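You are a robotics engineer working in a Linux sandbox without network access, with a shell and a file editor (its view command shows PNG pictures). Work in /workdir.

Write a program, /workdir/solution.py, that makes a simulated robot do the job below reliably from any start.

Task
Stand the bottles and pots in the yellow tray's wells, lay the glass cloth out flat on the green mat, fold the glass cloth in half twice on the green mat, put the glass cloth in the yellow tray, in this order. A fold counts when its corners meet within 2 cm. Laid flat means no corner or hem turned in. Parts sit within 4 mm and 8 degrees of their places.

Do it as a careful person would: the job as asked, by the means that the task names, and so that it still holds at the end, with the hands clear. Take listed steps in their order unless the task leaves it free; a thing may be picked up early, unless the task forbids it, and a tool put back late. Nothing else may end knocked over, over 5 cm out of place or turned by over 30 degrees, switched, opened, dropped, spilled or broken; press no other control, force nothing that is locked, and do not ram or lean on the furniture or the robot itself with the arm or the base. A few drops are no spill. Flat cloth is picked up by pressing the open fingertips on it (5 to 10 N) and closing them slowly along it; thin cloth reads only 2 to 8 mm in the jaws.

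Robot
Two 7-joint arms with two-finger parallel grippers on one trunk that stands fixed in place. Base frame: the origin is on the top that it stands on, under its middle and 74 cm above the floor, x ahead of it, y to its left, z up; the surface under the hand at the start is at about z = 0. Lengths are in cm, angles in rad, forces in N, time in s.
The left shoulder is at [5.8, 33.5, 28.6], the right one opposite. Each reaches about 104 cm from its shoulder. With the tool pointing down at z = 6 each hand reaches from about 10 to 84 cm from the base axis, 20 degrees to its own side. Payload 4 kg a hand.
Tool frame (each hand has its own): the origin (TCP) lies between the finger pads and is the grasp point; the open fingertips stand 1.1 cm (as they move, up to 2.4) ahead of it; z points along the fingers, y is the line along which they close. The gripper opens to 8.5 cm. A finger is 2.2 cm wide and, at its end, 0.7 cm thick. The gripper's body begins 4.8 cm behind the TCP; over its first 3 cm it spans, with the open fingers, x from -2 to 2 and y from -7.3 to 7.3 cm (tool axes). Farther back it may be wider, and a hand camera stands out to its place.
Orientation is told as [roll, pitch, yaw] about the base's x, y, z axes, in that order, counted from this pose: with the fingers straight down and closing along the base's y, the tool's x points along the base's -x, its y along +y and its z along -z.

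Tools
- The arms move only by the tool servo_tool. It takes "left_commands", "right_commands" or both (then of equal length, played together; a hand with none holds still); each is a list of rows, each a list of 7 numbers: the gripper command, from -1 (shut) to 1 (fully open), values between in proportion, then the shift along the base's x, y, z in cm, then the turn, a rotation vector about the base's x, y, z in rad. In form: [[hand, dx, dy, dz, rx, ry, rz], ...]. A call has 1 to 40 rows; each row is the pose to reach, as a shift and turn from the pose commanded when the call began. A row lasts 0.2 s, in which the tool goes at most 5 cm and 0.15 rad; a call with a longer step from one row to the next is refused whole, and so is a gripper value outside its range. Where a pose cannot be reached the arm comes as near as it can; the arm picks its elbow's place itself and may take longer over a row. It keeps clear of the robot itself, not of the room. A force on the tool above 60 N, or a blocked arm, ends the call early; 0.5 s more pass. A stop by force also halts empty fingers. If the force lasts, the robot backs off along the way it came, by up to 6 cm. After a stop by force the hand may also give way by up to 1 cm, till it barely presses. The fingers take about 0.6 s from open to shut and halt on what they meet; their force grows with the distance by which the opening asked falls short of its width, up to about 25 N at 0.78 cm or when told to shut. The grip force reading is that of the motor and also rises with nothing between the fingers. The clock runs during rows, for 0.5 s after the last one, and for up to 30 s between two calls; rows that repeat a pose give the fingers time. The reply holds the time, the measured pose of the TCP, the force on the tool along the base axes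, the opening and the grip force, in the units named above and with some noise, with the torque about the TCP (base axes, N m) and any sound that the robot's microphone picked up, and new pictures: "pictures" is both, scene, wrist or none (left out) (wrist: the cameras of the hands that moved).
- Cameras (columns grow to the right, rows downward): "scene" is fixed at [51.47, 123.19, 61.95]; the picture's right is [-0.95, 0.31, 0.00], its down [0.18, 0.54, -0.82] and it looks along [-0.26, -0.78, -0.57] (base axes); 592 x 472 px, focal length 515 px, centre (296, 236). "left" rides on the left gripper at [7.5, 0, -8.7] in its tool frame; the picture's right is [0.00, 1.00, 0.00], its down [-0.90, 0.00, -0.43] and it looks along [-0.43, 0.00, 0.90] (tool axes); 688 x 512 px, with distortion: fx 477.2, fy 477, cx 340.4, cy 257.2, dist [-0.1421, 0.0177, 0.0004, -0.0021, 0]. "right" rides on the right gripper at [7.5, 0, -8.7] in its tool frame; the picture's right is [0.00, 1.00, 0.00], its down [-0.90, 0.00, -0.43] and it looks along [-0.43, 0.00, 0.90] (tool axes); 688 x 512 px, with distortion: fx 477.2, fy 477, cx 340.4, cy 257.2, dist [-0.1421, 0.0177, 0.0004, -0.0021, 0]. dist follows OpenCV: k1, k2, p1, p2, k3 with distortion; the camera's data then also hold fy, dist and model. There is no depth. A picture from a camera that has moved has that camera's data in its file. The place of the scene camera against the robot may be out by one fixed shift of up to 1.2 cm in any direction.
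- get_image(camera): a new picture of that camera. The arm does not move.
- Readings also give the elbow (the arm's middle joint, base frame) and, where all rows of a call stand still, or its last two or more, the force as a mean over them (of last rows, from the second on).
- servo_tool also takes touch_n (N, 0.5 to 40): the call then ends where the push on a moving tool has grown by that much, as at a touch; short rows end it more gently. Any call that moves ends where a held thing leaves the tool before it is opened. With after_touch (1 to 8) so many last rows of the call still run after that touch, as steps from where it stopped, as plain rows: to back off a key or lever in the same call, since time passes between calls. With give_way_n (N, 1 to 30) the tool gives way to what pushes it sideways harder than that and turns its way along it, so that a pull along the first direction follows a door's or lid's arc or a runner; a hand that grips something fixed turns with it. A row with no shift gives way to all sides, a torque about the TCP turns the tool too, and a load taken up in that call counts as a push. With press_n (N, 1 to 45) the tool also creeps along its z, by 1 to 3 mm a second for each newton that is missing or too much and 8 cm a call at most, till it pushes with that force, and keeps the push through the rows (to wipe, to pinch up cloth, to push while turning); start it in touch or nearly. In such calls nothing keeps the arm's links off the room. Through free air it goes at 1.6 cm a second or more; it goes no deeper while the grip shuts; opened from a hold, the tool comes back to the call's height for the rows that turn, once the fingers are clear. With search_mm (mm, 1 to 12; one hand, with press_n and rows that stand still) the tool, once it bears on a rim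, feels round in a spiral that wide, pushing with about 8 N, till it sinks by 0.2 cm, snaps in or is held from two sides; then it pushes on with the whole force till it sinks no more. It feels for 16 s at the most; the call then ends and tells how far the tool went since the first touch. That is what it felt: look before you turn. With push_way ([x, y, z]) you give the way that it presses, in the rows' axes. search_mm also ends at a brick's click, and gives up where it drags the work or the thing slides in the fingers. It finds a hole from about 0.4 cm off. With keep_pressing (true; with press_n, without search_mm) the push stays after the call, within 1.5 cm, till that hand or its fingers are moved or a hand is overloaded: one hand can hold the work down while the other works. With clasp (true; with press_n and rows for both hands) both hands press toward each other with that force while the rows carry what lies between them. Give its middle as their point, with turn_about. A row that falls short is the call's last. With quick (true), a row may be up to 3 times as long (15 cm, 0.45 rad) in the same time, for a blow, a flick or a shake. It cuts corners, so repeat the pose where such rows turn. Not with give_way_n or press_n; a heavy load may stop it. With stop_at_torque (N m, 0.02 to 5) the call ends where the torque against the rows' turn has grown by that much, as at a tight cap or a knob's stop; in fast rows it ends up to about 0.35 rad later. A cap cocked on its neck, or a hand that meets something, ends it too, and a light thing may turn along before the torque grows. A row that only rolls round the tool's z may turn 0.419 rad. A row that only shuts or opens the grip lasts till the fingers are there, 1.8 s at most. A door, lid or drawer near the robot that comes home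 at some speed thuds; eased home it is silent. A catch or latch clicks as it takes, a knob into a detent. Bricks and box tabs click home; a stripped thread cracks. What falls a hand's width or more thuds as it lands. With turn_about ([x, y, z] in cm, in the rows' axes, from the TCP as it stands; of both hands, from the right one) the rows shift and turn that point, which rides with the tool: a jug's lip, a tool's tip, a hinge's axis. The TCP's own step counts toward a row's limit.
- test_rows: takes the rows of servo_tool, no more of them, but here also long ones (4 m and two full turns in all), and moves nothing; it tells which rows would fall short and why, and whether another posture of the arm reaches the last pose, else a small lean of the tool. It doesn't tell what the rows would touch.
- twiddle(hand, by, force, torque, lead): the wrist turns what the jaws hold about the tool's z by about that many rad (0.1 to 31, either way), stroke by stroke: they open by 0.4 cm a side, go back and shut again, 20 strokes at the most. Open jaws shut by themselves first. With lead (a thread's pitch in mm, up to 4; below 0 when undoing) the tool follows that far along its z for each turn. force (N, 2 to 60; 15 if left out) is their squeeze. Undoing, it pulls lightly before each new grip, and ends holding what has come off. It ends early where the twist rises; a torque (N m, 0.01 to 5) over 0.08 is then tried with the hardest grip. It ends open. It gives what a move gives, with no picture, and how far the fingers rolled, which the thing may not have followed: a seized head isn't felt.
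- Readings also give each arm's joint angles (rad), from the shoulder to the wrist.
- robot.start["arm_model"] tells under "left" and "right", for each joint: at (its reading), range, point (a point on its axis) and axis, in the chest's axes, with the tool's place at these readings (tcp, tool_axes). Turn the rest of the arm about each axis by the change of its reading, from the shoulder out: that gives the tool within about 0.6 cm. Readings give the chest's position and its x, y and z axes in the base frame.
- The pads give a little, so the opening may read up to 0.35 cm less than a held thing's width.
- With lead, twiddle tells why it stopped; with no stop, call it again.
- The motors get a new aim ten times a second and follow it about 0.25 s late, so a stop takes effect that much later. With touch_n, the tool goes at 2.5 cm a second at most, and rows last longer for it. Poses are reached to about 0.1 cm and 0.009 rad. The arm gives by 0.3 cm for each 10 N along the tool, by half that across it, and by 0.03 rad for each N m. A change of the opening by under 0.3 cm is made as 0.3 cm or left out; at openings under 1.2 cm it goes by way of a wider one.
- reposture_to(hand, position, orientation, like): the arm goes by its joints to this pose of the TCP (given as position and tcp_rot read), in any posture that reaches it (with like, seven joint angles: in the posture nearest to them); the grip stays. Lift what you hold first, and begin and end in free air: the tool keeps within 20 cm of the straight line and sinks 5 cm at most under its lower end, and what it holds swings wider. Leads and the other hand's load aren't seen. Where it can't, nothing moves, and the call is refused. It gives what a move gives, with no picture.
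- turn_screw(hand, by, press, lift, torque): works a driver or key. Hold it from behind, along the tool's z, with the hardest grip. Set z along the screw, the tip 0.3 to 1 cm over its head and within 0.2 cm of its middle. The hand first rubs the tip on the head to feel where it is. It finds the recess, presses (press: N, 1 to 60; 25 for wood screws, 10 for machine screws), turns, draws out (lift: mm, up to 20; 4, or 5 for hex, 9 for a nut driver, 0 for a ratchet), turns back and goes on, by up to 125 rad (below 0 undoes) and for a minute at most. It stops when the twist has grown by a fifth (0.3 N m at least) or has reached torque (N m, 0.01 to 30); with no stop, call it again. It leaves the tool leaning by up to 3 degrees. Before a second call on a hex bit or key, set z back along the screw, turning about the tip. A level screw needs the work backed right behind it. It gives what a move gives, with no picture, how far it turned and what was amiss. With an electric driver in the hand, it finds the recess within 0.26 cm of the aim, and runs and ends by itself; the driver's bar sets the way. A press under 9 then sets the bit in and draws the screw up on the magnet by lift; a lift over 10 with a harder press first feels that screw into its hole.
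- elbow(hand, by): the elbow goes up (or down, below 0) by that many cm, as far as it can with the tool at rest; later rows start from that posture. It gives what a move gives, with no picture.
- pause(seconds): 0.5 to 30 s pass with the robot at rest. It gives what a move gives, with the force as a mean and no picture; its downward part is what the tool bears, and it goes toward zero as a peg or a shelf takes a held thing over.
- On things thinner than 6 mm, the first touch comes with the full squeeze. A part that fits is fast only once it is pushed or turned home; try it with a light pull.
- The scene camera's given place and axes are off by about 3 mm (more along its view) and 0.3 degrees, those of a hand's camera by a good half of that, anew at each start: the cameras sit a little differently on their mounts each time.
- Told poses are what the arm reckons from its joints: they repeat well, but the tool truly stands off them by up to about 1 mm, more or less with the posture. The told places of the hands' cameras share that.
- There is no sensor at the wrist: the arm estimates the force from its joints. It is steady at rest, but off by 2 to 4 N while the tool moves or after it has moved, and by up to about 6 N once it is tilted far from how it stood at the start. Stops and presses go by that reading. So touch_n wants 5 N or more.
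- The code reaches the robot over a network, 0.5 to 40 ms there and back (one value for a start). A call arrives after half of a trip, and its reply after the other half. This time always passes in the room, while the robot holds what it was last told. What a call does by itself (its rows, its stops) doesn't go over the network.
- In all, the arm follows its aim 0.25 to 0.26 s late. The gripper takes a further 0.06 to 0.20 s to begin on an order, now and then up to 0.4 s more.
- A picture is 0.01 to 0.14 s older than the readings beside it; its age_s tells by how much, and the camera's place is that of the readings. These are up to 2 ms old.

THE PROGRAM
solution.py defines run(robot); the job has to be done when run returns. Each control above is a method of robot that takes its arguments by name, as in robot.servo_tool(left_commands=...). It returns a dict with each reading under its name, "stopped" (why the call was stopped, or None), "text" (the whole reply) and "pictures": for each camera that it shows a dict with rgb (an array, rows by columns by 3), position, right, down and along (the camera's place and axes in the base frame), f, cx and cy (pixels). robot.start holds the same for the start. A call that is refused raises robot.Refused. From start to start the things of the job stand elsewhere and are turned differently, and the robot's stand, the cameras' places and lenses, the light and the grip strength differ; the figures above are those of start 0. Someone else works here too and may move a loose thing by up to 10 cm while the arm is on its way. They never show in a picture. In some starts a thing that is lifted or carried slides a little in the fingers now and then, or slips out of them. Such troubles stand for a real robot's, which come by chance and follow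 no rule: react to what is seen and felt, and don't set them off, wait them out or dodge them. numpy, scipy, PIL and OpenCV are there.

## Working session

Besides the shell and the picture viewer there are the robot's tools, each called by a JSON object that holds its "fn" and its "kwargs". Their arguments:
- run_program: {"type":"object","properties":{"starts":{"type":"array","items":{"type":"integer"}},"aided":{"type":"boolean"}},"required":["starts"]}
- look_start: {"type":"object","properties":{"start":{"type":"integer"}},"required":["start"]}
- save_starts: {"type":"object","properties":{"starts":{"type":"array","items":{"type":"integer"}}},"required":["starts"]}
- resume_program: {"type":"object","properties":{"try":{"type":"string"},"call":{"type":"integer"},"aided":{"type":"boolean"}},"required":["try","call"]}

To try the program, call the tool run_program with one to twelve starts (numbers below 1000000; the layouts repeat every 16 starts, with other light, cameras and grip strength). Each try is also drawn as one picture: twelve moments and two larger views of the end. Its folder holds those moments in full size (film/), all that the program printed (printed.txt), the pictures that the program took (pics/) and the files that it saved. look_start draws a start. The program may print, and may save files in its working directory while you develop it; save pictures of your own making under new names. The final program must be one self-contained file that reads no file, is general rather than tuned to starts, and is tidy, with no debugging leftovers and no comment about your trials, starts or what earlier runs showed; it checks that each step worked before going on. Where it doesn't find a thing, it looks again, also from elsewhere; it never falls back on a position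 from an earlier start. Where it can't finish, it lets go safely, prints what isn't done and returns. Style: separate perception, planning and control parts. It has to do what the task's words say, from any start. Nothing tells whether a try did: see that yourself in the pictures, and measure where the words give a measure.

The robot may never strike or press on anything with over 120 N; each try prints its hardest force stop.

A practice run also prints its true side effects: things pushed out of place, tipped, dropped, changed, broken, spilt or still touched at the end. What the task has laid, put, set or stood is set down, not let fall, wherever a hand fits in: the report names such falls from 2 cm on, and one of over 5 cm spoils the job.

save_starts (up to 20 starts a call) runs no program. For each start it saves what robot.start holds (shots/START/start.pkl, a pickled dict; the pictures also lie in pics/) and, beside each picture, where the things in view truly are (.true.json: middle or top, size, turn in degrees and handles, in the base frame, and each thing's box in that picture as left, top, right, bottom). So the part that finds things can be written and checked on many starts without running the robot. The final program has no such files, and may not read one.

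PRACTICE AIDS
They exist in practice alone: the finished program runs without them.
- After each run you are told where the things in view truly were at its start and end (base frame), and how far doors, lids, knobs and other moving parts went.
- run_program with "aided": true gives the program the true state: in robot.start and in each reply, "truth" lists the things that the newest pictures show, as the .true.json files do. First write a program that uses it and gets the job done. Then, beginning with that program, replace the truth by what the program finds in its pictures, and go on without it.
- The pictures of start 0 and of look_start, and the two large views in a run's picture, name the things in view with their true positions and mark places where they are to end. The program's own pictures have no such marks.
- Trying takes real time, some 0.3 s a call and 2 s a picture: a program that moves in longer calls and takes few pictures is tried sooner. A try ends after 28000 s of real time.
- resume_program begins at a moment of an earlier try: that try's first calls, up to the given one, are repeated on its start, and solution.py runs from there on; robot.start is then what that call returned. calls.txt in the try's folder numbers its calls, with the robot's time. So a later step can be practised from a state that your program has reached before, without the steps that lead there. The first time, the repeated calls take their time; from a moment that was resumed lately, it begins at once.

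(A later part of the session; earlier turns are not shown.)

```bash
cd /workdir; cat src/70_job_containers.py src/80_job_cloth.py
```

```text
# ======================================================================================
# The job: looking round
# ======================================================================================

class Scout:
    """Finds the things on the bench with the left hand's camera, and keeps the room up to date."""

    def __init__(self, rig):
        self.rig, self.room = rig, rig.room
        self.packed = set()

    def overview(self, xy, height=52.0, slant=0.4, opening=OPEN):
        """A picture of the bench round xy."""
        arm = self.rig.arms['left']
        poses = [camera_over(np.asarray(xy, float), height - lower, np.pi + aside, slant + steeper)
                 for lower in (0, 6, 12) for steeper in (0, -0.15, 0.15, -0.3) for aside in (0, 0.5, -0.5)]
        for pose in poses:
            joints = arm.posture(pose)
            if joints is not None and self.room.clearance(arm.balls(joints, OPEN)) > 4:
                self.rig.travel('left', pose, opening)
                return self.rig.look('left')
        raise Trouble(f'no view of {np.round(xy)}')

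    def park(self, hand):
        base = self.rig.arms[hand].base
        side = np.sign(base[1])
        pose = at(base + [34, 8 if side < 0 else 22], 28), hand_axes(np.pi - 0.6 * min(side, 0))
        if norm(self.rig.aim[hand][0] - pose[0]) > 1:
            self.rig.travel(hand, pose)

    def find_the_mat(self):
        base = self.rig.arms['left'].base
        for offset in ((20, 5), (20, 25), (20, -15), (30, 5)):
            view = self.overview(base + offset, 58, 0.3)
            self.room.mat = find_mat(view)
            if self.room.mat is not None:
                self.room.bench_edge = find_bench_edge(view, self.room.mat)
                self.room.board_votes += board_votes(view, self.room.mat)
                return
        raise Trouble('the green mat is not to be seen')

    def search_spots(self, first):
        """Places to look at: the one nearest to the likely place, then all along the bench."""
        spots = [(-5, 32), (-10, -34), (-2, 0), (-13, 38), (-14, -26), (5, 42), (3, -45), (-20, -42), (-20, 28)]
        return sorted(self.room.mat.to_base(spots), key=lambda spot: norm(spot - first))

    def survey(self, xy, opening=OPEN):
        """Takes over what an overview shows; gives the names of the things found."""
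        view, room, found = self.overview(xy, opening=opening), self.room, set()
        room.board_votes += board_votes(view, room.mat)
        room.cloth = find_cloth(view, room.cloth_ground) or room.cloth
        tray = find_tray(view)
        if tray is not None:
            room.tray = tray
            found.add('tray')
        for kind in CONTAINERS:
            xy = None if kind in self.packed else find_standing(view, kind, room.on_bench)
            if xy is not None:
                room.standing[kind] = at(xy, room.surface(xy))
                found.add(kind.name)
            elif kind in self.packed:
                room.standing[kind] = room.well_foot(kind)
        return found

    def find_the_tray(self, opening=OPEN):
        guess = self.room.tray.origin if self.room.tray else self.room.mat.to_base((-5, 32))
        if not any('tray' in self.survey(spot, opening) for spot in self.search_spots(guess)):
            raise Trouble('the yellow tray is not to be seen')

    def find_container(self, kind):
        guess = self.room.standing.pop(kind, at(self.room.mat.to_base((-10, -34))))[:2]
        if not any(kind.name in self.survey(spot) for spot in self.search_spots(guess)):
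            raise Trouble(f'the {kind.name} is not to be seen')

    def bare_spots(self, near, opening=OPEN):
        spots = find_bare_spots(self.overview(near, opening=opening), near, self.room.on_bench)
        return [at(spot, self.room.surface(spot)) for spot in spots]

    def calibrate(self):
        """Finds the left camera's shift on its mount from two opposite views of the wells."""
        self.find_the_tray()
        tray, views = self.room.tray, []
        middle = tray.to_base((CONTAINERS[0].well_at[0], 0))
        for yaw in (tray.yaw + np.pi, tray.yaw):
            self.rig.travel('left', (at(middle, 15.0), hand_axes(yaw)))
            views.append(self.rig.look('left'))
        result = mount_error_from(views, tray)
        if result is None:
            raise Trouble('the wells did not show clearly')
        self.rig.mount_error['left'] = self.rig.mount_error['left'] + result[0]
        self.room.tray = result[1]


# ======================================================================================
# The job: bottles and pots
# ======================================================================================

class Packer:
    """Stands the containers in their wells."""

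    def __init__(self, scout):
        self.scout, self.rig, self.room = scout, scout.rig, scout.room

    def holds(self, hand, kind):
        return abs(self.rig.opening(hand) - kind.grip_width + 0.15) < 0.5

    def check_hold(self, hand, kind):
        if not self.holds(hand, kind):
            raise Trouble(f'the {kind.name} is not in the hand')

    def take(self, hand, kind, hold, opening):
        rig, foot = self.rig, self.room.standing[kind]
        rig.travel(hand, raised(holding_pose(kind, foot, hold), 11.0), opening)
        for height in (kind.height - kind.grip_height + 2.6, 0.0):
            xy = find_cap(rig.look(hand), kind, foot[:2], foot[2])
            if xy is None:
                raise Trouble(f'the {kind.name} is no longer where it stood')
            foot = self.room.standing[kind] = at(xy, foot[2])
            pose = raised(holding_pose(kind, foot, hold), height)
            rig.move({hand: [(at(pose[0], rig.aim[hand][0][2]), pose[1])]})
            rig.move({hand: [pose]}, speed=10, **({} if height else {'touch_n': 10}))
        rig.fingers([hand], [kind.grip_width + 0.6, kind.grip_width - 1.2, kind.grip_width - 1.2])
        self.check_hold(hand, kind)

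    def carry(self, hand, kind, take, end, put):
        way = plan_carry(self.room, hand, kind, self.room.standing[kind], take, end, put)
        if way is None:
            self.rig.travel(hand, holding_pose(kind, end, put), None)
        else:
            self.rig.move({hand: way[:1]}, speed=10)
            self.rig.move({hand: way[1:]}, speed=15)
        self.check_hold(hand, kind)

    def let_go(self, hand, kind, foot):
        self.rig.fingers([hand], [kind.grip_width + 1.2] * 2)
        self.room.standing[kind] = foot
        self.rig.shift([hand], (kind.height - kind.grip_height + 5) * UP, speed=12)

    def set_down(self, hand, kind, foot, put):
        self.rig.try_move({hand: [raised(holding_pose(kind, foot, put), -0.1)]}, speed=4, touch_n=5)
        self.let_go(hand, kind, foot)

    def lookout(self, kind, put):
        """Where to hold a container so that the camera sees its well beside it."""
        return at(self.room.well_foot(kind)[:2] + direction(put.yaw) * (kind.radius + 1.0), TRAY_TOP + 2.5)

    def insert(self, kind, put):
        """Looks at the well and lowers the held container into it. Tells whether it went in."""
        rig = self.rig
        xy = find_well(rig.look('left'), kind, self.room.well_foot(kind)[:2])
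        if xy is None:
            return False
        well, depth = at(xy, TRAY_FLOOR), TRAY_TOP - TRAY_FLOOR
        seated = holding_pose(kind, well, put)
        rig.move({'left': [(at(seated[0], rig.aim['left'][0][2]), seated[1]), raised(seated, depth + 1.5)]}, speed=10)
        rig.try_move({'left': [raised(seated, -0.1)]}, speed=2.5, touch_n=6)
        if rig.pose('left')[0][2] > seated[0][2] + 0.6 * depth:
            rig.fingers(['left'], [rig.asked['left']] * 3, press_n=8, search_mm=4, push_way=[0, 0, -1])
        self.check_hold('left', kind)
        if rig.pose('left')[0][2] > seated[0][2] + 0.6 * depth:
            return False
        self.let_go('left', kind, well)
        cap = find_cap(rig.look('left'), kind, xy, TRAY_FLOOR)
        if cap is None or norm(cap - xy) > 0.35:
            raise Trouble(f'the {kind.name} does not sit in its well')
        return True

    def put_aside(self, kind, lean):
        """Stands the container in the left hand on a bare spot."""
        for spot in self.scout.bare_spots(self.room.mat.to_base((10, 8)), None)[:12]:
            put = plan_put(self.room, 'left', kind, spot, lean)
            if put is not None:
                self.rig.travel('left', raised(holding_pose(kind, spot, put[1]), 3), None)
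                return self.set_down('left', kind, spot, put[1])
        raise Trouble(f'no place to put the {kind.name} down')

    def bring_out(self, kind):
        """Moves a container out of a tight place, with whichever hand gets at it."""
        foot = self.room.standing[kind]
        spots = self.scout.bare_spots(self.room.mat.to_base((5, -18 if foot[1] < self.room.mat.origin[1] else 12)))
        spots = [spot for spot in spots if 24 < norm(spot[:2] - self.rig.arms['left'].base) < 60]
        for hand in HANDS[::-1]:
            for spot in [spot for spot in spots if norm(spot[:2] - self.rig.arms[hand].base) < 68][:2]:
                plan = plan_holds(self.room, hand, kind, foot, spot)
                if plan is not None:
                    take, put, opening = plan
                    if hand == 'right':
                        self.scout.park('left')
                    self.take(hand, kind, take, opening)
                    self.carry(hand, kind, take, spot + 2 * UP, put)
                    self.set_down(hand, kind, spot, put)
                    return self.scout.park('right')
        raise Trouble(f'no room to take the {kind.name}')

    def pack(self, kind):
        room = self.room
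        self.scout.find_container(kind)
        plan = plan_holds(room, 'left', kind, room.standing[kind], room.well_foot(kind))
        if plan is None:
            self.bring_out(kind)
            raise Trouble(f'the {kind.name} had to be brought out of a tight place first')
        take, put, opening = plan
        self.take('left', kind, take, opening)
        self.carry('left', kind, take, self.lookout(kind, put), put)
        del room.standing[kind]
        if not self.insert(kind, put):
            self.put_aside(kind, put.lean)
            self.scout.find_the_tray()
            raise Trouble(f'the {kind.name} did not find its well')
        self.scout.packed.add(kind)


# ======================================================================================
# The job: the cloth
# ======================================================================================

class Folder:
    """Spreads, folds and stows the cloth."""

    def __init__(self, scout):
        self.scout, self.rig, self.room = scout, scout.rig, scout.room
        self.chance = np.random.default_rng(0)

    def look_at_cloth(self, guess=None):
        """The cloth's outline from a view centred on it."""
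        room = self.room
        self.scout.park('right')
        if guess is None:
            guess = room.cloth.centre if room.cloth else room.mat.to_base((5, -35))
        for spot in [guess] + self.scout.search_spots(guess):
            for _ in range(3):
                view = self.scout.overview(np.minimum(spot - [6, 0], [room.bench_edge - 22, np.inf]), 58, 0.28)
                cloth = find_cloth(view, room.cloth_ground)
                if cloth is None:
                    break
                room.cloth = cloth
                if (cloth.sure | (cloth.points[:, 0] > room.bench_edge - 1.2)).mean() > 0.98 or norm(cloth.centre - spot) < 3:
                    return cloth
                spot = cloth.centre
        raise Trouble('the cloth is not to be seen')

    def pinch(self, hand, edge, hold, force=7.0):
        """Presses the open fingertips down astride the edge and closes them slowly along the cloth."""
        rig, room = self.rig, self.room
        close_up = find_cloth(rig.look(hand), room.cloth_ground, reach=12)
        if close_up is None or abs(close_up.distance(edge.xy)) > 1.3:
            raise Trouble('the cloth is no longer where it lay')
        start = pinching_pose(room, edge, hold, PINCH_OPENING)
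        rig.move({hand: [raised(start, 3.0)]})
        rig.try_move({hand: [raised(start, 0.5)]}, speed=5, touch_n=7)
        steps = [PINCH_OPENING] * 3 + list(np.linspace(PINCH_OPENING, 0, 9)[1:]) + [0] * 3
        inward, (position, axes) = pinching_pose(room, edge, hold)[0] - start[0], rig.aim[hand]
        rig.send({hand: [((position + at(inward) * (1 - later / PINCH_OPENING), axes), opening)
                         for opening, later in zip(steps, steps[:1] + steps)]}, press_n=force, push_way=[0, 0, -1])
        if rig.opening(hand) < 0.13:
            raise Trouble('the fingers did not get the cloth')

    def follow(self, paths, speed):
        """Moves the hands along their paths, and on to the end if the cloth slips from one of them."""
        rig = self.rig
        for _ in range(3):
            if rig.try_move(paths, speed):
                return
            done = np.argmin(sum(norm(np.array([pose[0] for pose in poses]) - rig.aim[hand][0]) for hand, poses in paths.items()))
            paths = {hand: poses[min(done + 1, len(poses) - 1):] for hand, poses in paths.items()}
        raise Trouble('the hands were held up with the cloth')

    def let_go(self, hands):
        self.rig.fingers(hands, [0, 1, 2, 3, 3])
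        self.rig.shift(hands, 7 * UP, speed=10)

    def perform(self, parts, speed=12.0):
        """Pinches the cloth, takes it along the planned way and lets it go."""
        rig, hands = self.rig, [hand for hand in HANDS if hand in parts]
        if 'left' not in parts:
            self.scout.park('left')
        try:
            for hand in hands:
                rig.travel(hand, raised(pinching_pose(self.room, *parts[hand][:2], PINCH_OPENING), 8), PINCH_OPENING)
            for hand in hands:
                self.pinch(hand, *parts[hand][:2])
            heights = np.array([pose[0][2] + fingertip_reach(0) * pose[1][2, 2] for pose in parts[hands[0]].poses])
            top = np.flatnonzero(heights > heights.max() - 0.01)[-1] + 1
            self.follow({hand: parts[hand].poses[:top] for hand in hands}, 1.4 * speed)
            self.follow({hand: parts[hand].poses[top:] for hand in hands}, speed)
        finally:
            self.let_go(hands)
        self.room.cloth = None
        return np.mean([part.poses[top][0][:2] + part.poses[-1][0][:2] for part in parts.values()], 0) / 2

    def is_flat(self, cloth):
        shape = cloth.as_rectangle()
        return np.abs(shape.size - CLOTH_SIDE).max() < 0.9 and shape.misfit < 0.9 and shape.blunt < 1.1

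    def plan_spreading(self, cloth, by_hem):
        room = self.room
        for _, edges, source in hem_grips(cloth)[:5] if by_hem else ():
            parts = plan_hem_lay(room, edges, source)
            if parts:
                return parts
        for tip in sorted(cloth.tips, key=lambda tip: abs(tip.angle - 1.5) - 2 * tip.square
                          - 0.1 * norm(tip.xy - cloth.centre) + self.chance.random()):
            parts = plan_tip_lay(room, tip)
            if parts:
                return parts
        raise Trouble('no edge of the cloth can be reached')

    def fold_forward(self, cloth):
        back_right, front_right, front_left, back_left = cloth.as_rectangle().corners
        ahead = unit(front_right + front_left - back_right - back_left)
        edges = [Edge(corner, unit(cloth.centre - corner), ahead) for corner in (back_left, back_right)]
        parts = plan_fold(self.room, edges, (front_left, front_right))
        if not parts:
            raise Trouble('no way to fold the cloth')
        return self.perform(parts, 8)

    def fold_across(self, cloth):
        back_right, front_right, front_left, back_left = cloth.as_rectangle().corners
        right, left = (back_right + front_right) / 2, (back_left + front_left) / 2
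        for start, end in ((right, left), (left, right)):
            parts = plan_fold(self.room, [Edge(start, unit(end - start), unit(end - start))], [end])
            if parts:
                return self.perform(parts, 8)
        raise Trouble('no way to fold the cloth')

    def stow(self, cloth):
        back_right, front_right, front_left, back_left = cloth.as_rectangle().corners
        right, left = (back_right + front_right) / 2, (back_left + front_left) / 2
        parts = plan_stow(self.room, Edge(right, unit(left - right), unit(left - right)))
        if not parts:
            raise Trouble('no way to stow the cloth')
        return self.perform(parts, 8)
```

```bash
cd /workdir; cat dev/build.sh dev/harness.py dev/t_all1.py dev/t_pin2.py dev/lg.py dev/show.py dev/snaps.py dev/util.py dev/e5.py dev/fe.py
```

```text
#!/bin/bash
cd /workdir
if [ -z "$1" ]; then cat src/*.py > solution.py; else cat src/*.py dev/harness.py dev/$1.py > solution.py; fi
cat src/*.py > dev/sol.py
python3 -m py_compile solution.py && python3 dev/fake.py && date

# ---------------------------------------------------------------- development harness
import time as _time, traceback as _tb, pickle as _pk
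np.set_printoptions(precision=2, suppress=True, linewidth=200)
_LOG = open('log.txt', 'a'); _T0 = _time.time(); _S = {'t': 0, 'n': 0, 'truth': {}, 'k': 0}
def log(*a):
    print('[%3d %.0f/%.0f]' % (_S['n'], _S['t'], _time.time() - _T0), *a, file=_LOG, flush=True)
_ARM = {'left': {'at': [-0.42132, 0.4482, 0.39008, 1.32279, -0.16773, 1.40237, -2.33717], 'range': [[-3.05433, 3.05433], [-2.19911, 2.19911], [-3.05433, 3.05433], [0.03491, 2.53073], [-3.05433, 3.05433], [-2.04204, 2.04204], [-3.05433, 3.05433]], 'point': [[6.0, 33.0, -12.83], [5.78, 33.49, 0.0], [13.84, 37.8, 18.96], [22.6, 41.08, 37.82], [37.29, 55.44, 34.23], [44.55, 62.95, 32.46], [44.56, 62.94, 15.71]], 'axis': [[0.0, 0.0, -1.0], [-0.409, 0.9125, 0.0], [0.3954, 0.1772, 0.9012], [-0.6909, 0.7039, 0.1648], [0.6837, 0.7103, -0.1672], [-0.7204, 0.6935, 0.0002], [0.0001, 0.0004, -1.0]], 'slides': [False, False, False, False, False, False, False], 'tcp': [44.56, 62.95, 1.51], 'tool_axes': [[-1.0, 0.0001, -0.0001], [0.0001, 1.0, 0.0004], [0.0001, 0.0004, -1.0]]}, 'right': {'at': [0.8861, 0.40108, 0.05637, 1.23325, -0.02129, 1.50639, 2.30872], 'range': [[-3.05433, 3.05433], [-2.19911, 2.19911], [-3.05433, 3.05433], [0.03491, 2.53073], [-3.05433, 3.05433], [-2.04204, 2.04204], [-3.05433, 3.05433]], 'point': [[6.0, -33.0, -12.83], [6.42, -33.34, 0.0], [12.11, -27.38, 19.37], [16.83, -20.59, 38.73], [30.35, -4.77, 37.4], [37.45, 3.06, 36.73], [37.47, 3.08, 19.99]], 'axis': [[0.0, 0.0, 1.0], [-0.7746, 0.6325, 0.0], [-0.2469, -0.3024, -0.9206], [-0.7405, 0.6717, -0.022], [-0.6715, -0.7383, 0.063], [-0.7398, 0.6728, -0.0008], [-0.0016, -0.0005, 1.0]], 'slides': [False, False, False, False, False, False, False], 'tcp': [37.49, 3.09, 5.78], 'tool_axes': [[-1.0, 0.0002, -0.0016], [0.0002, 1.0, 0.0005], [0.0016, 0.0005, -1.0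]]}}
class Spy:
    def __init__(self, robot):
        self.r = robot; self.start = robot.start; self.Refused = robot.Refused
        self.note(robot.start)
        self.resumed = robot.start.get('time', 0) > 1
        if 'arm_model' not in self.start: self.start = dict(self.start, arm_model=_ARM)
    def note(self, r):
        _S['t'] = r.get('time', _S['t'])
        if isinstance(r.get('truth'), list):
            for t in r['truth']:
                _S['truth'][t['name'] + ('_top' if 'top' in t else '')] = t
    def __getattr__(self, name):
        def call(**kw):
            try:
                r = getattr(self.r, name)(**kw)
            except self.r.Refused as e:
                log('REFUSED', name, e); raise
            if name != 'test_rows': _S['n'] += 1
            self.note(r)
            extra = [l for l in r['text'].split('\n') if any(w in l for w in ('reach', 'sound', 'heard', 'left the', 'search', 'felt', 'slid', 'slip'))]
            if r.get('stopped') or extra:
                log('  .', name, str(r.get('stopped'))[:95], ' | '.join(extra)[:200], r.get('left_position'), r.get('right_position'))
            return r
        return call
def truth(name):
    return _S['truth'].get(name, {})
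def _short(v):
    if isinstance(v, Container): return v.name
    if isinstance(v, Frame): return 'F(%s %.3f)' % (v.origin, v.yaw)
    if isinstance(v, View): return 'view'
    if callable(v): return 'f'
    if isinstance(v, Cloth): return 'cloth'
    if isinstance(v, np.ndarray): return str(v) if v.size < 9 else 'arr'
    if isinstance(v, (float, np.floating)): return '%.2f' % v
    if isinstance(v, (tuple, list, set)): return '(' + ', '.join(_short(x) for x in list(v)[:6]) + ')'
    if isinstance(v, dict): return '{' + ', '.join('%s: %s' % (_short(k), _short(x)) for k, x in v.items()) + '}'
    return str(v)[:100]
def trace(owner, name, skip=0, after=None):
    f = owner[name] if isinstance(owner, dict) else getattr(owner, name)
    def g(*a, **k):
        try:
            r = f(*a, **k)
        except Trouble as e:
            log(name, 'TROUBLE', e); raise
        log(name, _short(a[skip:]), '->', _short(r), after(a, r) if after else '')
        return r
    if isinstance(owner, dict): owner[name] = g
    else: setattr(owner, name, g)
_look = Rig.look
def _spy_look(self, hand):
    v = _look(self, hand)
    _S['k'] += 1; v.k = _S['k']
    ok, clear = cv2.imencode('.png', v.clear)
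    ok, rgb = cv2.imencode('.png', v.rgb)
    _pk.dump(dict(rgb=rgb, clear=clear, axes=v.axes, eye=v.eye, focal=v.focal, centre=v.centre, dist=v.dist, mat_colour=self.mat_colour[hand], n=_S['n'], hand=hand,
                  truth=dict(_S['truth']), poses={h: self.pose(h) for h in HANDS}, openings={h: self.opening(h) for h in HANDS}, mat=self.room.mat and (self.room.mat.origin, self.room.mat.yaw), edge=self.room.bench_edge), open('v%03d.pkl' % v.k, 'wb'))
    return v
Rig.look = _spy_look
G = globals()
for n in ('find_mat', 'find_tray', 'mount_error_from'): trace(G, n, 1)
trace(G, 'plan_holds', 1)
for n in ('take', 'insert', 'put_aside', 'bring_out'):
    trace(Packer, n, 1, lambda a, r: (a[0].rig.opening('left'), a[0].rig.pose('left')[0], [(truth(k.name).get('centre'), truth(k.name).get('tilt')) for k in a if isinstance(k, Container)]))
def cloth_truth():
    t = truth('glass cloth'); return (t.get('lies_open'), t.get('own_corners'))
trace(Folder, 'look_at_cloth', 1, lambda a, r: ('v%d' % _S['k'], int(r.area), len(r.corners), _short(tuple(r.as_rectangle())[:2] + tuple(r.as_rectangle())[3:]), cloth_truth()))
trace(Folder, 'pinch', 1, lambda a, r: (a[0].rig.opening(a[1]), a[0].rig.pose(a[1])[0], a[0].rig.state[a[1] + '_force']))
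def snap(rig, hand, tag):
    rig.look(hand)
    log('SNAP', 'v%d' % _S['k'], tag, rig.opening(hand), rig.pose(hand)[0], cloth_truth())
_perform = Folder.perform
def _spy_perform(self, parts, *a, **k):
    log('PERFORM', {h: (_short(p.edge.xy), _short(p.hold), _short(p.poses[-1][0])) for h, p in parts.items()})
    return _perform(self, parts, *a, **k)
Folder.perform = _spy_perform
def do_containers(scout, kinds=CONTAINERS):
    packer = Packer(scout)
    for kind in kinds:
        for k in range(4):
            try:
                packer.pack(kind); break
            except Trouble as e:
                log('TROUBLE', e)
                scout.rig.fingers(['left'], [8.5]); scout.rig.rise('left')
def begin(robot, containers=True):
    spy = Spy(robot); scout = Scout(Rig(spy))
    if spy.resumed:
        scout.packed = set(CONTAINERS)
        for h in HANDS: scout.rig.rise(h)
        if scout.rig.pose('right')[0][1] > -20: scout.park('right')
        scout.find_the_mat(); scout.find_the_tray()
    else:
        scout.park('right'); scout.find_the_mat(); scout.calibrate()
        if containers: do_containers(scout)
    log('BEGUN')
    return scout
def resumed(robot, mat, mount=(0, 0, 0)):
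    spy = Spy(robot); scout = Scout(Rig(spy)); room = scout.room
    room.mat = Frame(np.array(mat, float), 0); room.bench_edge = mat[0] + 24; room.tray = Frame(np.array(mat) + [5, 34.5], 0)
    room.board_votes[[i for i, p in enumerate(BOARD_PLACES) if abs(p.origin[0] + 26.1) < .3 and p.origin[1] == 2 and p.yaw == 0][0]] = 1
    scout.packed = set(CONTAINERS)
    for k in CONTAINERS: room.standing[k] = room.well_foot(k)
    scout.rig.mount_error['left'] = np.array(mount, float)
    log('BEGUN')
    return scout
_let_go = Folder.let_go
def _spy_let_go(self, hands):
    _let_go(self, hands)
    for h in hands: snap(self.rig, h, 'risen-' + h[0])
Folder.let_go = _spy_let_go
def run(robot):
    try:
        scout = begin(robot); folder = Folder(scout); room = scout.room
        guess = None; best = 0; stale = 0
        for k in range(7):
            try:
                cloth = folder.look_at_cloth(guess); guess = None
                if folder.is_flat(cloth) and norm(cloth.centre - flat_place(room).origin - [15, 0]) < 4:
                    log('FLAT'); break
                stale = 0 if cloth.area > best + 20 else stale + 1
                best = max(best, cloth.area)
                if stale > 2: best = stale = 0
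                guess = folder.perform(folder.plan_spreading(cloth, best > 0))
            except Trouble as e:
                log('TROUBLE', e)
        else:
            folder.look_at_cloth(guess); return
        g = folder.fold_forward(cloth); cloth = folder.look_at_cloth(g)
        g = folder.fold_across(cloth); cloth = folder.look_at_cloth(g)
        scout.find_the_tray()
        g = folder.stow(cloth); scout.rig.rise('left'); scout.overview(room.tray.origin); snap(scout.rig, 'left', 'end')
    except Exception:
        log(_tb.format_exc())
def ppose(spot, yaw, opening, roll=0.0):
    axes = hand_axes(yaw) @ turn(X, roll)
    return spot - fingertip_reach(opening) * axes[:, 2], axes
def trial(folder, i, j, share, depth, opening, along_hem, force, roll=0.0):
    rig, room = folder.rig, folder.room
    c = np.array(truth('glass cloth')['own_corners'])[:, :2]
    p = c[i] + share * (c[j] - c[i]); hem = unit(c[j] - c[i]); inward = left_of(hem) * np.sign(left_of(hem) @ (c.mean(0) - p))
    spot = at(p + depth * inward, 0.3)
    closing = hem if along_hem else inward
    yaw = min((heading(closing) + s * np.pi / 2 for s in (1, -1)), key=lambda y: abs(wrist_twist(rig.arms['left'], p, y)))
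    roll = roll * np.sign(hand_axes(yaw)[:2, 1] @ -inward)
    log('NOTE trial', share, depth, opening, along_hem, force, roll)
    pose = ppose(spot, yaw, opening, roll)
    if abs(wrap(heading(rig.aim['left'][1][:, 0]) - heading(pose[1][:, 0]))) > 1 or rig.aim['left'][0][2] > 15: rig.travel('left', raised(pose, 4), opening)
    else: rig.move({'left': [raised(pose, 4)]}, opening=opening)
    rig.move({'left': [raised(pose, 0.5)]}, speed=10)
    rig.fingers(['left'], [opening] * 3 + list(np.linspace(opening, 0, 8)[1:]) + [0], press_n=force, push_way=[0, 0, -1])
    rig.try_move({'left': [(rig.aim['left'][0] + at(2 * inward, 5), pose[1])]}, speed=10)
    snap(rig, 'left', 'd%.1f-o%.0f-%s-f%d-r%.2f' % (depth, opening, 'R' if along_hem else 'E', force, abs(roll)))
    rig.try_move({'left': [ppose(spot + 0.7 * UP, yaw, 0)]}, speed=10)
    rig.fingers(['left'], [0, 1, 2, 3, 4])
    rig.shift(['left'], 5 * UP, speed=15)
    snap(rig, 'left', 'risen')

def run(robot):
    try:
        scout = resumed(robot, (23.5, 38)); folder = Folder(scout); rig = scout.rig
        rig.look('left')
        for args in ((2, 3, 0.15, 1.0, 3, 0, 7), (2, 3, 0.3, 1.3, 4, 0, 7), (2, 3, 0.45, 2.0, 5, 0, 7), (2, 3, 0.15, 1.0, 4, 0, 7, 0.05), (2, 3, 0.3, 2.6, 4, 0, 7),
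                     (1, 2, 0.7, 1.3, 4, 0, 10), (1, 2, 0.5, 2.2, 3, 0, 7), (1, 2, 0.3, 3.0, 4, 0, 7),
                     (0, 1, 0.5, 1.2, 4, 1, 7), (0, 1, 0.7, 1.2, 3, 1, 7), (0, 1, 0.4, 0.8, 2, 1, 7), (0, 1, 0.6, 1.2, 4, 1, 4)):
            try:
                trial(folder, *args)
            except Trouble as e:
                log('TROUBLE', e); scout.rig.fingers(['left'], [8.5]); scout.rig.rise('left')
        folder.look_at_cloth(np.array([29., 35]))
    except Exception:
        log(_tb.format_exc())
"""lg.py pattern [all]: compact cloth log"""
import sys,glob,re
for run in sorted(glob.glob('/workdir/runs/'+sys.argv[1]),key=lambda r:(r.split('start')[0],int(r.split('start')[-1]))):
    out=[];on=False
    for l in open(run+'/log.txt'):
        b=l.split('] ',1)[-1].strip()
        if 'BEGUN' in l: on=True; out.append('|begun %s|'%l[1:l.index(']')].strip()); continue
        if b.startswith('look_at_cloth') and '->' in b:
            m=re.search(r"'v(\d+)', (\d+), (\d+).*\((\d[\d.]*|None), \[\[",b); out.append('\n  v%s A%s c%s %s'%m.groups() if m else '\n  look')
        elif b.startswith('PERFORM'): out.append('P:'+''.join(h[0] for h in ('left','right') if "'"+h+"'" in b))
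        elif b.startswith('pinch') and '->' in b: out.append(re.search(r'None \(([\d.]+)',b).group(1))
        elif b.startswith('TROUBLE'): out.append('!'+b[8:60])
        elif b.startswith('. '): out.append('STOP(%s)'%b[13:75])
        elif b.startswith('REFUSED'): out.append('REF')
        elif b.startswith(('FLAT','NOTE')) or not l.startswith('['): out.append(b[:150])
    print(run.split('/')[-1],' '.join(out), l[:l.index(']')+1] if l.startswith('[') else '')
"""show.py cols step runs... : top maps of every look_at_cloth in the runs"""
from util import *
from fe import *
import sys,re
cols,step=int(sys.argv[1]),float(sys.argv[2]); ims=[]
for pat in sys.argv[3:]:
  sel=None
  if ':' in pat: pat,sel=pat.split(':'); sel=slice(*[int(a) if a else None for a in sel.split(',')])
  for run in sorted(glob.glob('/workdir/runs/'+pat)):
    ks=re.findall(r"look_at_cloth .*\('v(\d+)'",open(run+'/log.txt').read())
    row=[]
    for k in ks[sel or slice(None)]:
        v=loadview(run+'/v%03d.pkl'%int(k)); r=room_of(v); c=find_cloth(v,r.cloth_ground)
        cy=c.centre[1] if c else 20
        row.append(draw_cloth(v,c,(3,cy-30),(52,cy+30),step,text='%s v%s y%.0f'%(run.split('/')[-1].replace('_start','/'),k,cy)))
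    ims+=row
    if sel is None: ims+=[np.zeros((5,5,3),np.uint8)]*(-len(row)%cols)
save(tile(ims,cols))
"""snaps.py cols scale run [a,b]: own-camera crops round the fingertips of every SNAP"""
from util import *
from fe import *
import sys,re
cols,scale=int(sys.argv[1]),float(sys.argv[2]); ims=[]
for pat in sys.argv[3:]:
  sel=slice(None)
  if ':' in pat: pat,sel=pat.split(':'); sel=slice(*[int(a) if a else None for a in sel.split(',')])
  for run in sorted(glob.glob('/workdir/runs/'+pat)):
    for k,tag in re.findall(r"SNAP v(\d+) (\S+)",open(run+'/log.txt').read())[sel]:
        v=loadview(run+'/v%03d.pkl'%int(k)); h=v.d['hand']; p,ax=v.d['poses'][h]
        c=v.project(p+ax[:,2]*3.5).astype(int)
        im=np.pad(v.rgb,((200,200),(200,200),(0,0)))[c[1]+200-140:c[1]+200+120,c[0]+200-170:c[0]+200+170]
        im=cv2.resize(im,None,fx=scale,fy=scale,interpolation=cv2.INTER_AREA)
        cv2.putText(im,'%s v%s %s %.2f'%(run.split('start')[-1],k,tag,v.d['openings'][h]),(3,13),0,0.45,(255,0,0),1); ims.append(im)
save(tile(ims,cols))
import json, glob, os, pickle
import numpy as np
from PIL import Image
def loadpic(f):
    d=json.load(open(f[:-4]+'.json')); d['rgb']=np.array(Image.open(f).convert('RGB')); return d
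def save(a,f='/tmp/m.png'):
    Image.fromarray(a).save(f)
def tile(ims,cols):
    h=max(i.shape[0] for i in ims); w=max(i.shape[1] for i in ims)
    rows=(len(ims)+cols-1)//cols
    M=np.zeros((h*rows,w*cols,3),np.uint8)
    for k,i in enumerate(ims):
        if i.ndim==2: i=np.dstack([i]*3)
        M[(k//cols)*h:(k//cols)*h+i.shape[0],(k%cols)*w:(k%cols)*w+i.shape[1]]=i
    return M
import cv2
def loadview(f):
    import sol
    d=pickle.load(open(f,'rb'))
    rgb=cv2.imdecode(d['rgb'],1)
    v=sol.View(dict(rgb=rgb,right=d['axes'][0],down=d['axes'][1],along=d['axes'][2],position=d['eye'],f=d['focal'][0],fy=d['focal'][1],cx=d['centre'][0],cy=d['centre'][1],dist=d['dist']))
    v.clear=cv2.imdecode(d['clear'],0); v.balance(d['mat_colour']); v.d=d
    return v
def rgbmap(v,grid,z):
    px=v.project(np.dstack([grid.xy,np.full(grid.xy.shape[:2],z)])).astype(np.float32)
    a=cv2.remap(v.rgb,px,None,cv2.INTER_LINEAR); m=cv2.remap(v.clear,px,None,cv2.INTER_NEAREST)
    a[m==0]=a[m==0]//2+np.array([40,0,40],np.uint8)
    return a
def masked(v):
    a=v.rgb.copy(); cs=cv2.findContours(1-v.clear,cv2.RETR_LIST,cv2.CHAIN_APPROX_NONE)[0]; cv2.drawContours(a,cs,-1,(255,0,255),1); return a
def room_of(v):
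    import fe, sol
    r=fe.room_for(0,v.d['mat'][0]); r.bench_edge=v.d['edge']; return r
def draw_cloth(v,c,low=(5,-20),high=(52,68),step=0.2,z=0.4,text='',truth=True):
    import sol
    g=sol.Grid(low,high,step); im=np.ascontiguousarray(rgbmap(v,g,z))
    P=lambda xy:tuple(int(round(a)) for a in g.to_pixel(xy))
    if c is not None:
        for p,s in zip(c.points[::2],c.sure[::2]): cv2.circle(im,P(p),0,(255,0,255) if s else (0,0,0),-1)
        for t in c.tips: cv2.circle(im,P(t.xy),5,(255,0,0) if t.square else (0,0,255),2 if t.square else 1)
        text+=' A%.0f'%c.area
    t=v.d['truth'].get('glass cloth') if truth else None
    if t:
        for i,q in enumerate(t['own_corners']):
            xy=v.lift(np.array(q[:2]),q[2],z); cv2.drawMarker(im,P(xy),(0,110,255),cv2.MARKER_CROSS,8,1); cv2.putText(im,'%d'%i,(P(xy)[0]+4,P(xy)[1]-3),0,0.4,(0,60,255),1)
        text+=' %s'%t.get('lies_open')
    cv2.putText(im,text,(3,13),0,0.45,(255,255,0),1)
    return im
from util import *
from fe import *
def square(origin,yaw,w=30,h=30):
    f=Frame(np.array(origin,float),yaw); c=[(0,-w/2),(h,-w/2),(h,w/2),(0,w/2)]
    pts=np.vstack([np.linspace(c[i],c[(i+1)%4],300,endpoint=False) for i in range(4)])
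    return Cloth(f.to_base(pts),np.ones(len(pts),bool))
def desc(plan):
    return plan and {h:(p.edge.xy, round(wrap(p.hold.yaw),2),p.hold.lean, p.poses[-1][0]) for h,p in plan.items()}
if __name__=='__main__':
  for mat in ((23.5,43),(23.5,38),(23.5,33),(18.5,38)):
    r=room_for(0,mat); r.board_votes[[i for i,p in enumerate(BOARD_PLACES) if abs(p.origin[0]+26.1)<.3 and p.origin[1]==2 and p.yaw==0][0]]=1
    fp=flat_place(r); print('mat',mat,fp)
    for org,yaw in ((fp.origin,0),((mat[0]+7,mat[1]-46),np.pi/2),((mat[0]+7,mat[1]-30),np.pi/2),((mat[0]-8,mat[1]-33),0.2)):
        r.cloth=c=square(org,yaw)
        for w,edges,src in hem_grips(c)[::2]:
            t=time.time(); plan=plan_lay(r,edges,src,[fp],28); print('  ',org,'%.2f'%src.yaw,desc(plan),'%.1fs'%(time.time()-t))
from sol import *
import pickle, time
np.set_printoptions(precision=2, suppress=True, linewidth=200)
def room_for(s=0, mat=(23.5,43)):
    st=pickle.load(open('../shots/%d/start.pkl'%s,'rb'))
    arms={h:Arm(st,h) for h in HANDS}
    r=Room(arms); r.mat=Frame(np.array(mat,float),0); r.bench_edge=mat[0]+24; r.tray=Frame(np.array(mat)+[5,34.5],0)
    return r
```

```bash
cd /workdir/dev; python3 lg.py '014_*' | cut -c1-260; python3 show.py 6 0.25 '014_*:0,1' '014_start5:1,3' '014_start0:1,3'; cat ../runs/014_start5/printed.txt | head -20; ls ../runs/014_start5 | head -80
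```

```text
014_start0 !the resin bottle is no longer where it stood REF !the left arm found no way (it found no way there; no STOP(None heard: thud [18.17, -16.16, 37.26] [39.98, -25.04, 28.01]) |begun 132 232/324| 
  v31 A265 c0 0.27 P:l 0.21 
  v34 A362 c2 0.37 P:l 0.21 
  v37 A544 c1 0.55 P:lr !the fingers did not get the cloth 
  v41 A544 c1 0.55 P:lr !the fingers did not get the cloth STOP(None right hand out of reach, approached as far as the arm can) 
  v45 A551 c1 0.55 P:lr 0.49 0.53 STOP(None right hand out of reach, approached as far as the arm can) 
  v50 A598 c3 0.6 P:lr !the fingers did not get the cloth 
  v54 A599 c3 0.6 P:lr REF !the right arm found no way (it found no way there; n 
  v57 A599 c3 0.6 [274 529/880]
014_start1 STOP(stopped in row 2 (left hand): the force on the tool changed by) STOP(stopped in row 3 (left hand): it sank and bears again, or is h) STOP(stopped in row 3 (left hand): the force on the tool changed by) !the resin bottle did not find its well ST
  v31 A248 c1 0.25 P:l !the fingers did not get the cloth 
  v34 A243 c0 0.25 P:l 0.2 
  v37 A443 c1 0.45 P:l !the fingers did not get the cloth 
  v40 A444 c1 0.45 P:l 0.2 
  v43 A470 c2 0.48 P:l !the fingers did not get the cloth 
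  v46 A469 c2 0.48 P:l !the fingers did not get the cloth 
  v49 A469 c2 0.48 P:l 0.16 
  v52 A494 c2 0.5 [238 466/874]
014_start3 !the resin bottle is no longer where it stood !the resin bottle is no longer where it stood !the resin bottle is no longer where it stood REF !the left arm found no way (it found no way there; no STOP(stopped in row 6 (left hand): the force on the t
  v63 A289 c1 0.29 P:l 0.18 
  v66 A362 c1 0.37 P:l 0.18 
  v69 A392 c1 0.4 P:l 0.15 
  v72 A374 c0 0.38 P:l 0.15 
  v75 A439 c1 0.45 P:l 0.18 
  v78 A552 c0 0.55 P:l 0.18 
  v81 A614 c1 0.62 P:l 0.22 
  v84 A624 c1 0.63 [313 767/1342]
014_start4 STOP(stopped in row 6 (left hand): the force on the tool changed by) STOP(stopped in row 6 (left hand): the force on the tool changed by) |begun 104 210/346| 
  v25 A409 c1 0.41 P:l !the fingers did not get the cloth 
  v28 A402 c1 0.41 P:l 0.16 
  v31 A339 c1 0.36 P:l !the fingers did not get the cloth 
  v34 A335 c2 0.35 P:l 0.16 
  v37 A370 c1 0.38 P:l 0.2 
  v40 A315 c1 0.33 P:l 0.2 
  v43 A453 c2 0.46 P:lr 0.76 0.16 STOP(stopped in row 3 (left hand): the held thing left the tool; th) STOP(None right hand out of reach, approached as far as the arm can) 
  v48 A387 c1 0.4 [226 499/1030]
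014_start5 STOP(stopped in row 8 (left hand): the force on the tool changed by) !the pigment pot is no longer where it stood STOP(stopped in row 8 (left hand): the force on the tool changed by) |begun 112 189/300| 
  v28 A279 c1 0.28 P:l 0.16 
  v31 A424 c1 0.43 P:lr 0.16 0.16 
  v36 A989 c1 0.99 P:lr 0.16 !the fingers did not get the cloth 
  v41 A992 c2 0.99 P:lr 0.19 !the fingers did not get the cloth 
  v46 A986 c2 0.99 P:lr 0.16 !the fingers did not get the cloth 
  v51 A990 c2 0.99 P:l 0.13 
  v54 A365 c0 0.38 P:l 0.13 
  v57 A417 c1 0.43 [269 526/988]
014_start6 STOP(stopped in row 8 (left hand): the force on the tool changed by) |begun 110 190/255| 
  v28 A331 c0 0.34 P:l !the fingers did not get the cloth 
  v31 A331 c1 0.34 P:l !the fingers did not get the cloth 
  v34 A331 c0 0.34 P:l 0.16 
  v37 A385 c1 0.4 P:l !the fingers did not get the cloth 
  v40 A390 c1 0.41 P:l !the fingers did not get the cloth 
  v43 A393 c0 0.41 P:l 0.16 
  v46 A438 c2 0.46 P:l !the cloth is no longer where it lay 
  v49 A438 c2 0.46 [206 400/639]
014_start8 STOP(stopped in row 8 (left hand): the force on the tool changed by) |begun 105 182/290| 
  v25 A255 c1 0.25 P:l REF STOP(None left hand out of reach, approached as far as the arm can:) !a hand did not get there (out of reach) 
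  v26 A255 c1 0.25 P:l REF STOP(None left hand out of reach, approached as far as the arm can:) !a hand did not get there (out of reach) 
  v27 A255 c1 0.25 P:l REF STOP(None left hand out of reach, approached as far as the arm can:) !a hand did not get there (out of reach) 
  v28 A255 c1 0.25 P:l REF STOP(None left hand out of reach, approached as far as the arm can:) !a hand did not get there (out of reach) 
  v29 A255 c1 0.25 P:l REF STOP(None left hand out of reach, approached as far as the arm can:) !a hand did not get there (out of reach) 
  v30 A255 c1 0.25 P:l REF STOP(None left hand out of reach, approached as far as the arm can:) !a hand did not get there (out of reach) 
  v31 A255 c1 0.25 P:l REF STOP(None left hand out of reach, approached as far as the arm can:) !a hand did not get there (out of reach) 
  v32 A255 c1 0.25 [144 255/395]
014_start9 !the gel coat pot is no longer where it stood |begun 121 208/335| 
  v31 A222 c0 0.23 P:l 0.17 
  v34 A440 c2 0.44 P:l 0.17 
  v37 A386 c1 0.39 P:lr 0.29 !the cloth is no longer where it lay 
  v42 A377 c0 0.38 P:l 0.2 
  v45 A309 c2 0.31 P:l !the fingers did not get the cloth 
  v48 A308 c2 0.32 P:l 0.2 
  v51 A551 c2 0.56 P:lr !the cloth is no longer where it lay 
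  v55 A552 c2 0.56 [240 477/947]
calls.txt
film
film.png
log.txt
pics
printed.txt
solution.py
v001.pkl
v002.pkl
v003.pkl
v004.pkl
v005.pkl
v006.pkl
v007.pkl
v008.pkl
v009.pkl
v010.pkl
v011.pkl
v012.pkl
v013.pkl
v014.pkl
v015.pkl
v016.pkl
v017.pkl
v018.pkl
v019.pkl
v020.pkl
v021.pkl
v022.pkl
v023.pkl
v024.pkl
v025.pkl
v026.pkl
v027.pkl
v028.pkl
v029.pkl
v030.pkl
v031.pkl
v032.pkl
v033.pkl
v034.pkl
v035.pkl
v036.pkl
v037.pkl
v038.pkl
v039.pkl
v040.pkl
v041.pkl
v042.pkl
v043.pkl
v044.pkl
v045.pkl
v046.pkl
v047.pkl
v048.pkl
v049.pkl
v050.pkl
v051.pkl
v052.pkl
v053.pkl
v054.pkl
v055.pkl
v056.pkl
v057.pkl
```

View /workdir/start0/pics/000_scene.png

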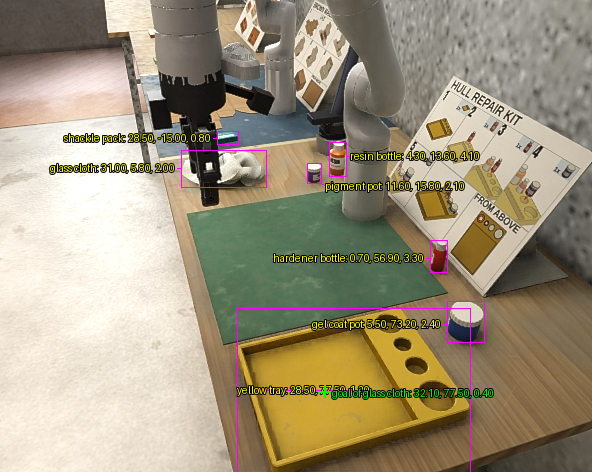

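View /tmp/m.png

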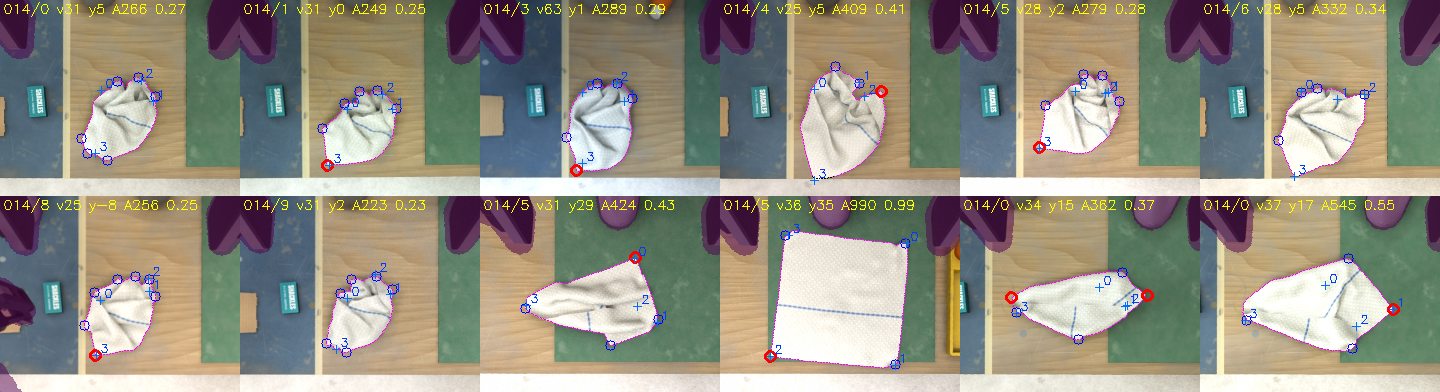

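```bash
cd /workdir; grep -n "press_n" dev/cloth0.py dev/t_lay1.py dev/t_pin1.py dev/base0.py | cut -c1-220; cat dev/fake.py; grep -h "REFUSED" runs/01[0-5]*/log.txt | cut -c1-330 | sort -k4 | uniq -f3 | head -12; nproc
```

```text
dev/t_pin1.py:17:    rig.fingers(['left'], [opening] * 3 + list(np.linspace(opening, 0, 8)[1:]) + [0], press_n=6, push_way=[0, 0, -1])
dev/t_pin1.py:29:        rig.fingers(['left'], [0, 0, 0] + list(np.linspace(0, opening, 5)[1:]), press_n=4, push_way=[0, 0, -1])
dev/base0.py:124:                if not ok or 'press_n' in kw or (e > 0.2 and np.linalg.norm(self.force(h)) < 5):
"""Dry run of solution.py's cloth planning is not possible; this only checks names."""
import ast,sys,builtins
src=open('/workdir/solution.py').read(); t=ast.parse(src)
defined=set(dir(builtins))
for n in ast.walk(t):
    if isinstance(n,(ast.FunctionDef,ast.ClassDef)): defined.add(n.name)
    elif isinstance(n,ast.Name) and isinstance(n.ctx,ast.Store): defined.add(n.id)
    elif isinstance(n,ast.arg): defined.add(n.arg)
    elif isinstance(n,ast.alias): defined.add((n.asname or n.name).split('.')[0])
    elif isinstance(n,ast.ExceptHandler) and n.name: defined.add(n.name)
print('undefined:',sorted({n.id for n in ast.walk(t) if isinstance(n,ast.Name) and n.id not in defined}))
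attrs={n.name for n in ast.walk(t) if isinstance(n,ast.FunctionDef)}|{n.attr for n in ast.walk(t) if isinstance(n,ast.Attribute) and isinstance(n.ctx,ast.Store)}
own=('self','rig','room','scout','folder','packer','arm','view','grid','cloth')
print('unknown attrs:',sorted({n.attr for n in ast.walk(t) if isinstance(n,ast.Attribute) and n.attr not in attrs and ((isinstance(n.value,ast.Name) and n.value.id in own) or (isinstance(n.value,ast.Attribute) and n.value.attr in own))}))
used={n.id for n in ast.walk(t) if isinstance(n,ast.Name) and isinstance(n.ctx,ast.Load)}|{n.attr for n in ast.walk(t) if isinstance(n,ast.Attribute)}
print('unused:',sorted({n.name for n in ast.walk(t) if isinstance(n,(ast.FunctionDef,ast.ClassDef))}-used-{'run','__init__','__getattr__'}))
[ 27 264/300] REFUSED reposture_to it found no way there; nothing moved
[109 192/305] REFUSED reposture_to it found no way there; nothing moved
2
```

```bash
cd /workdir/dev; python3 snaps.py 6 0.7 '015_*:0,12'
```

```text
(no output)
```

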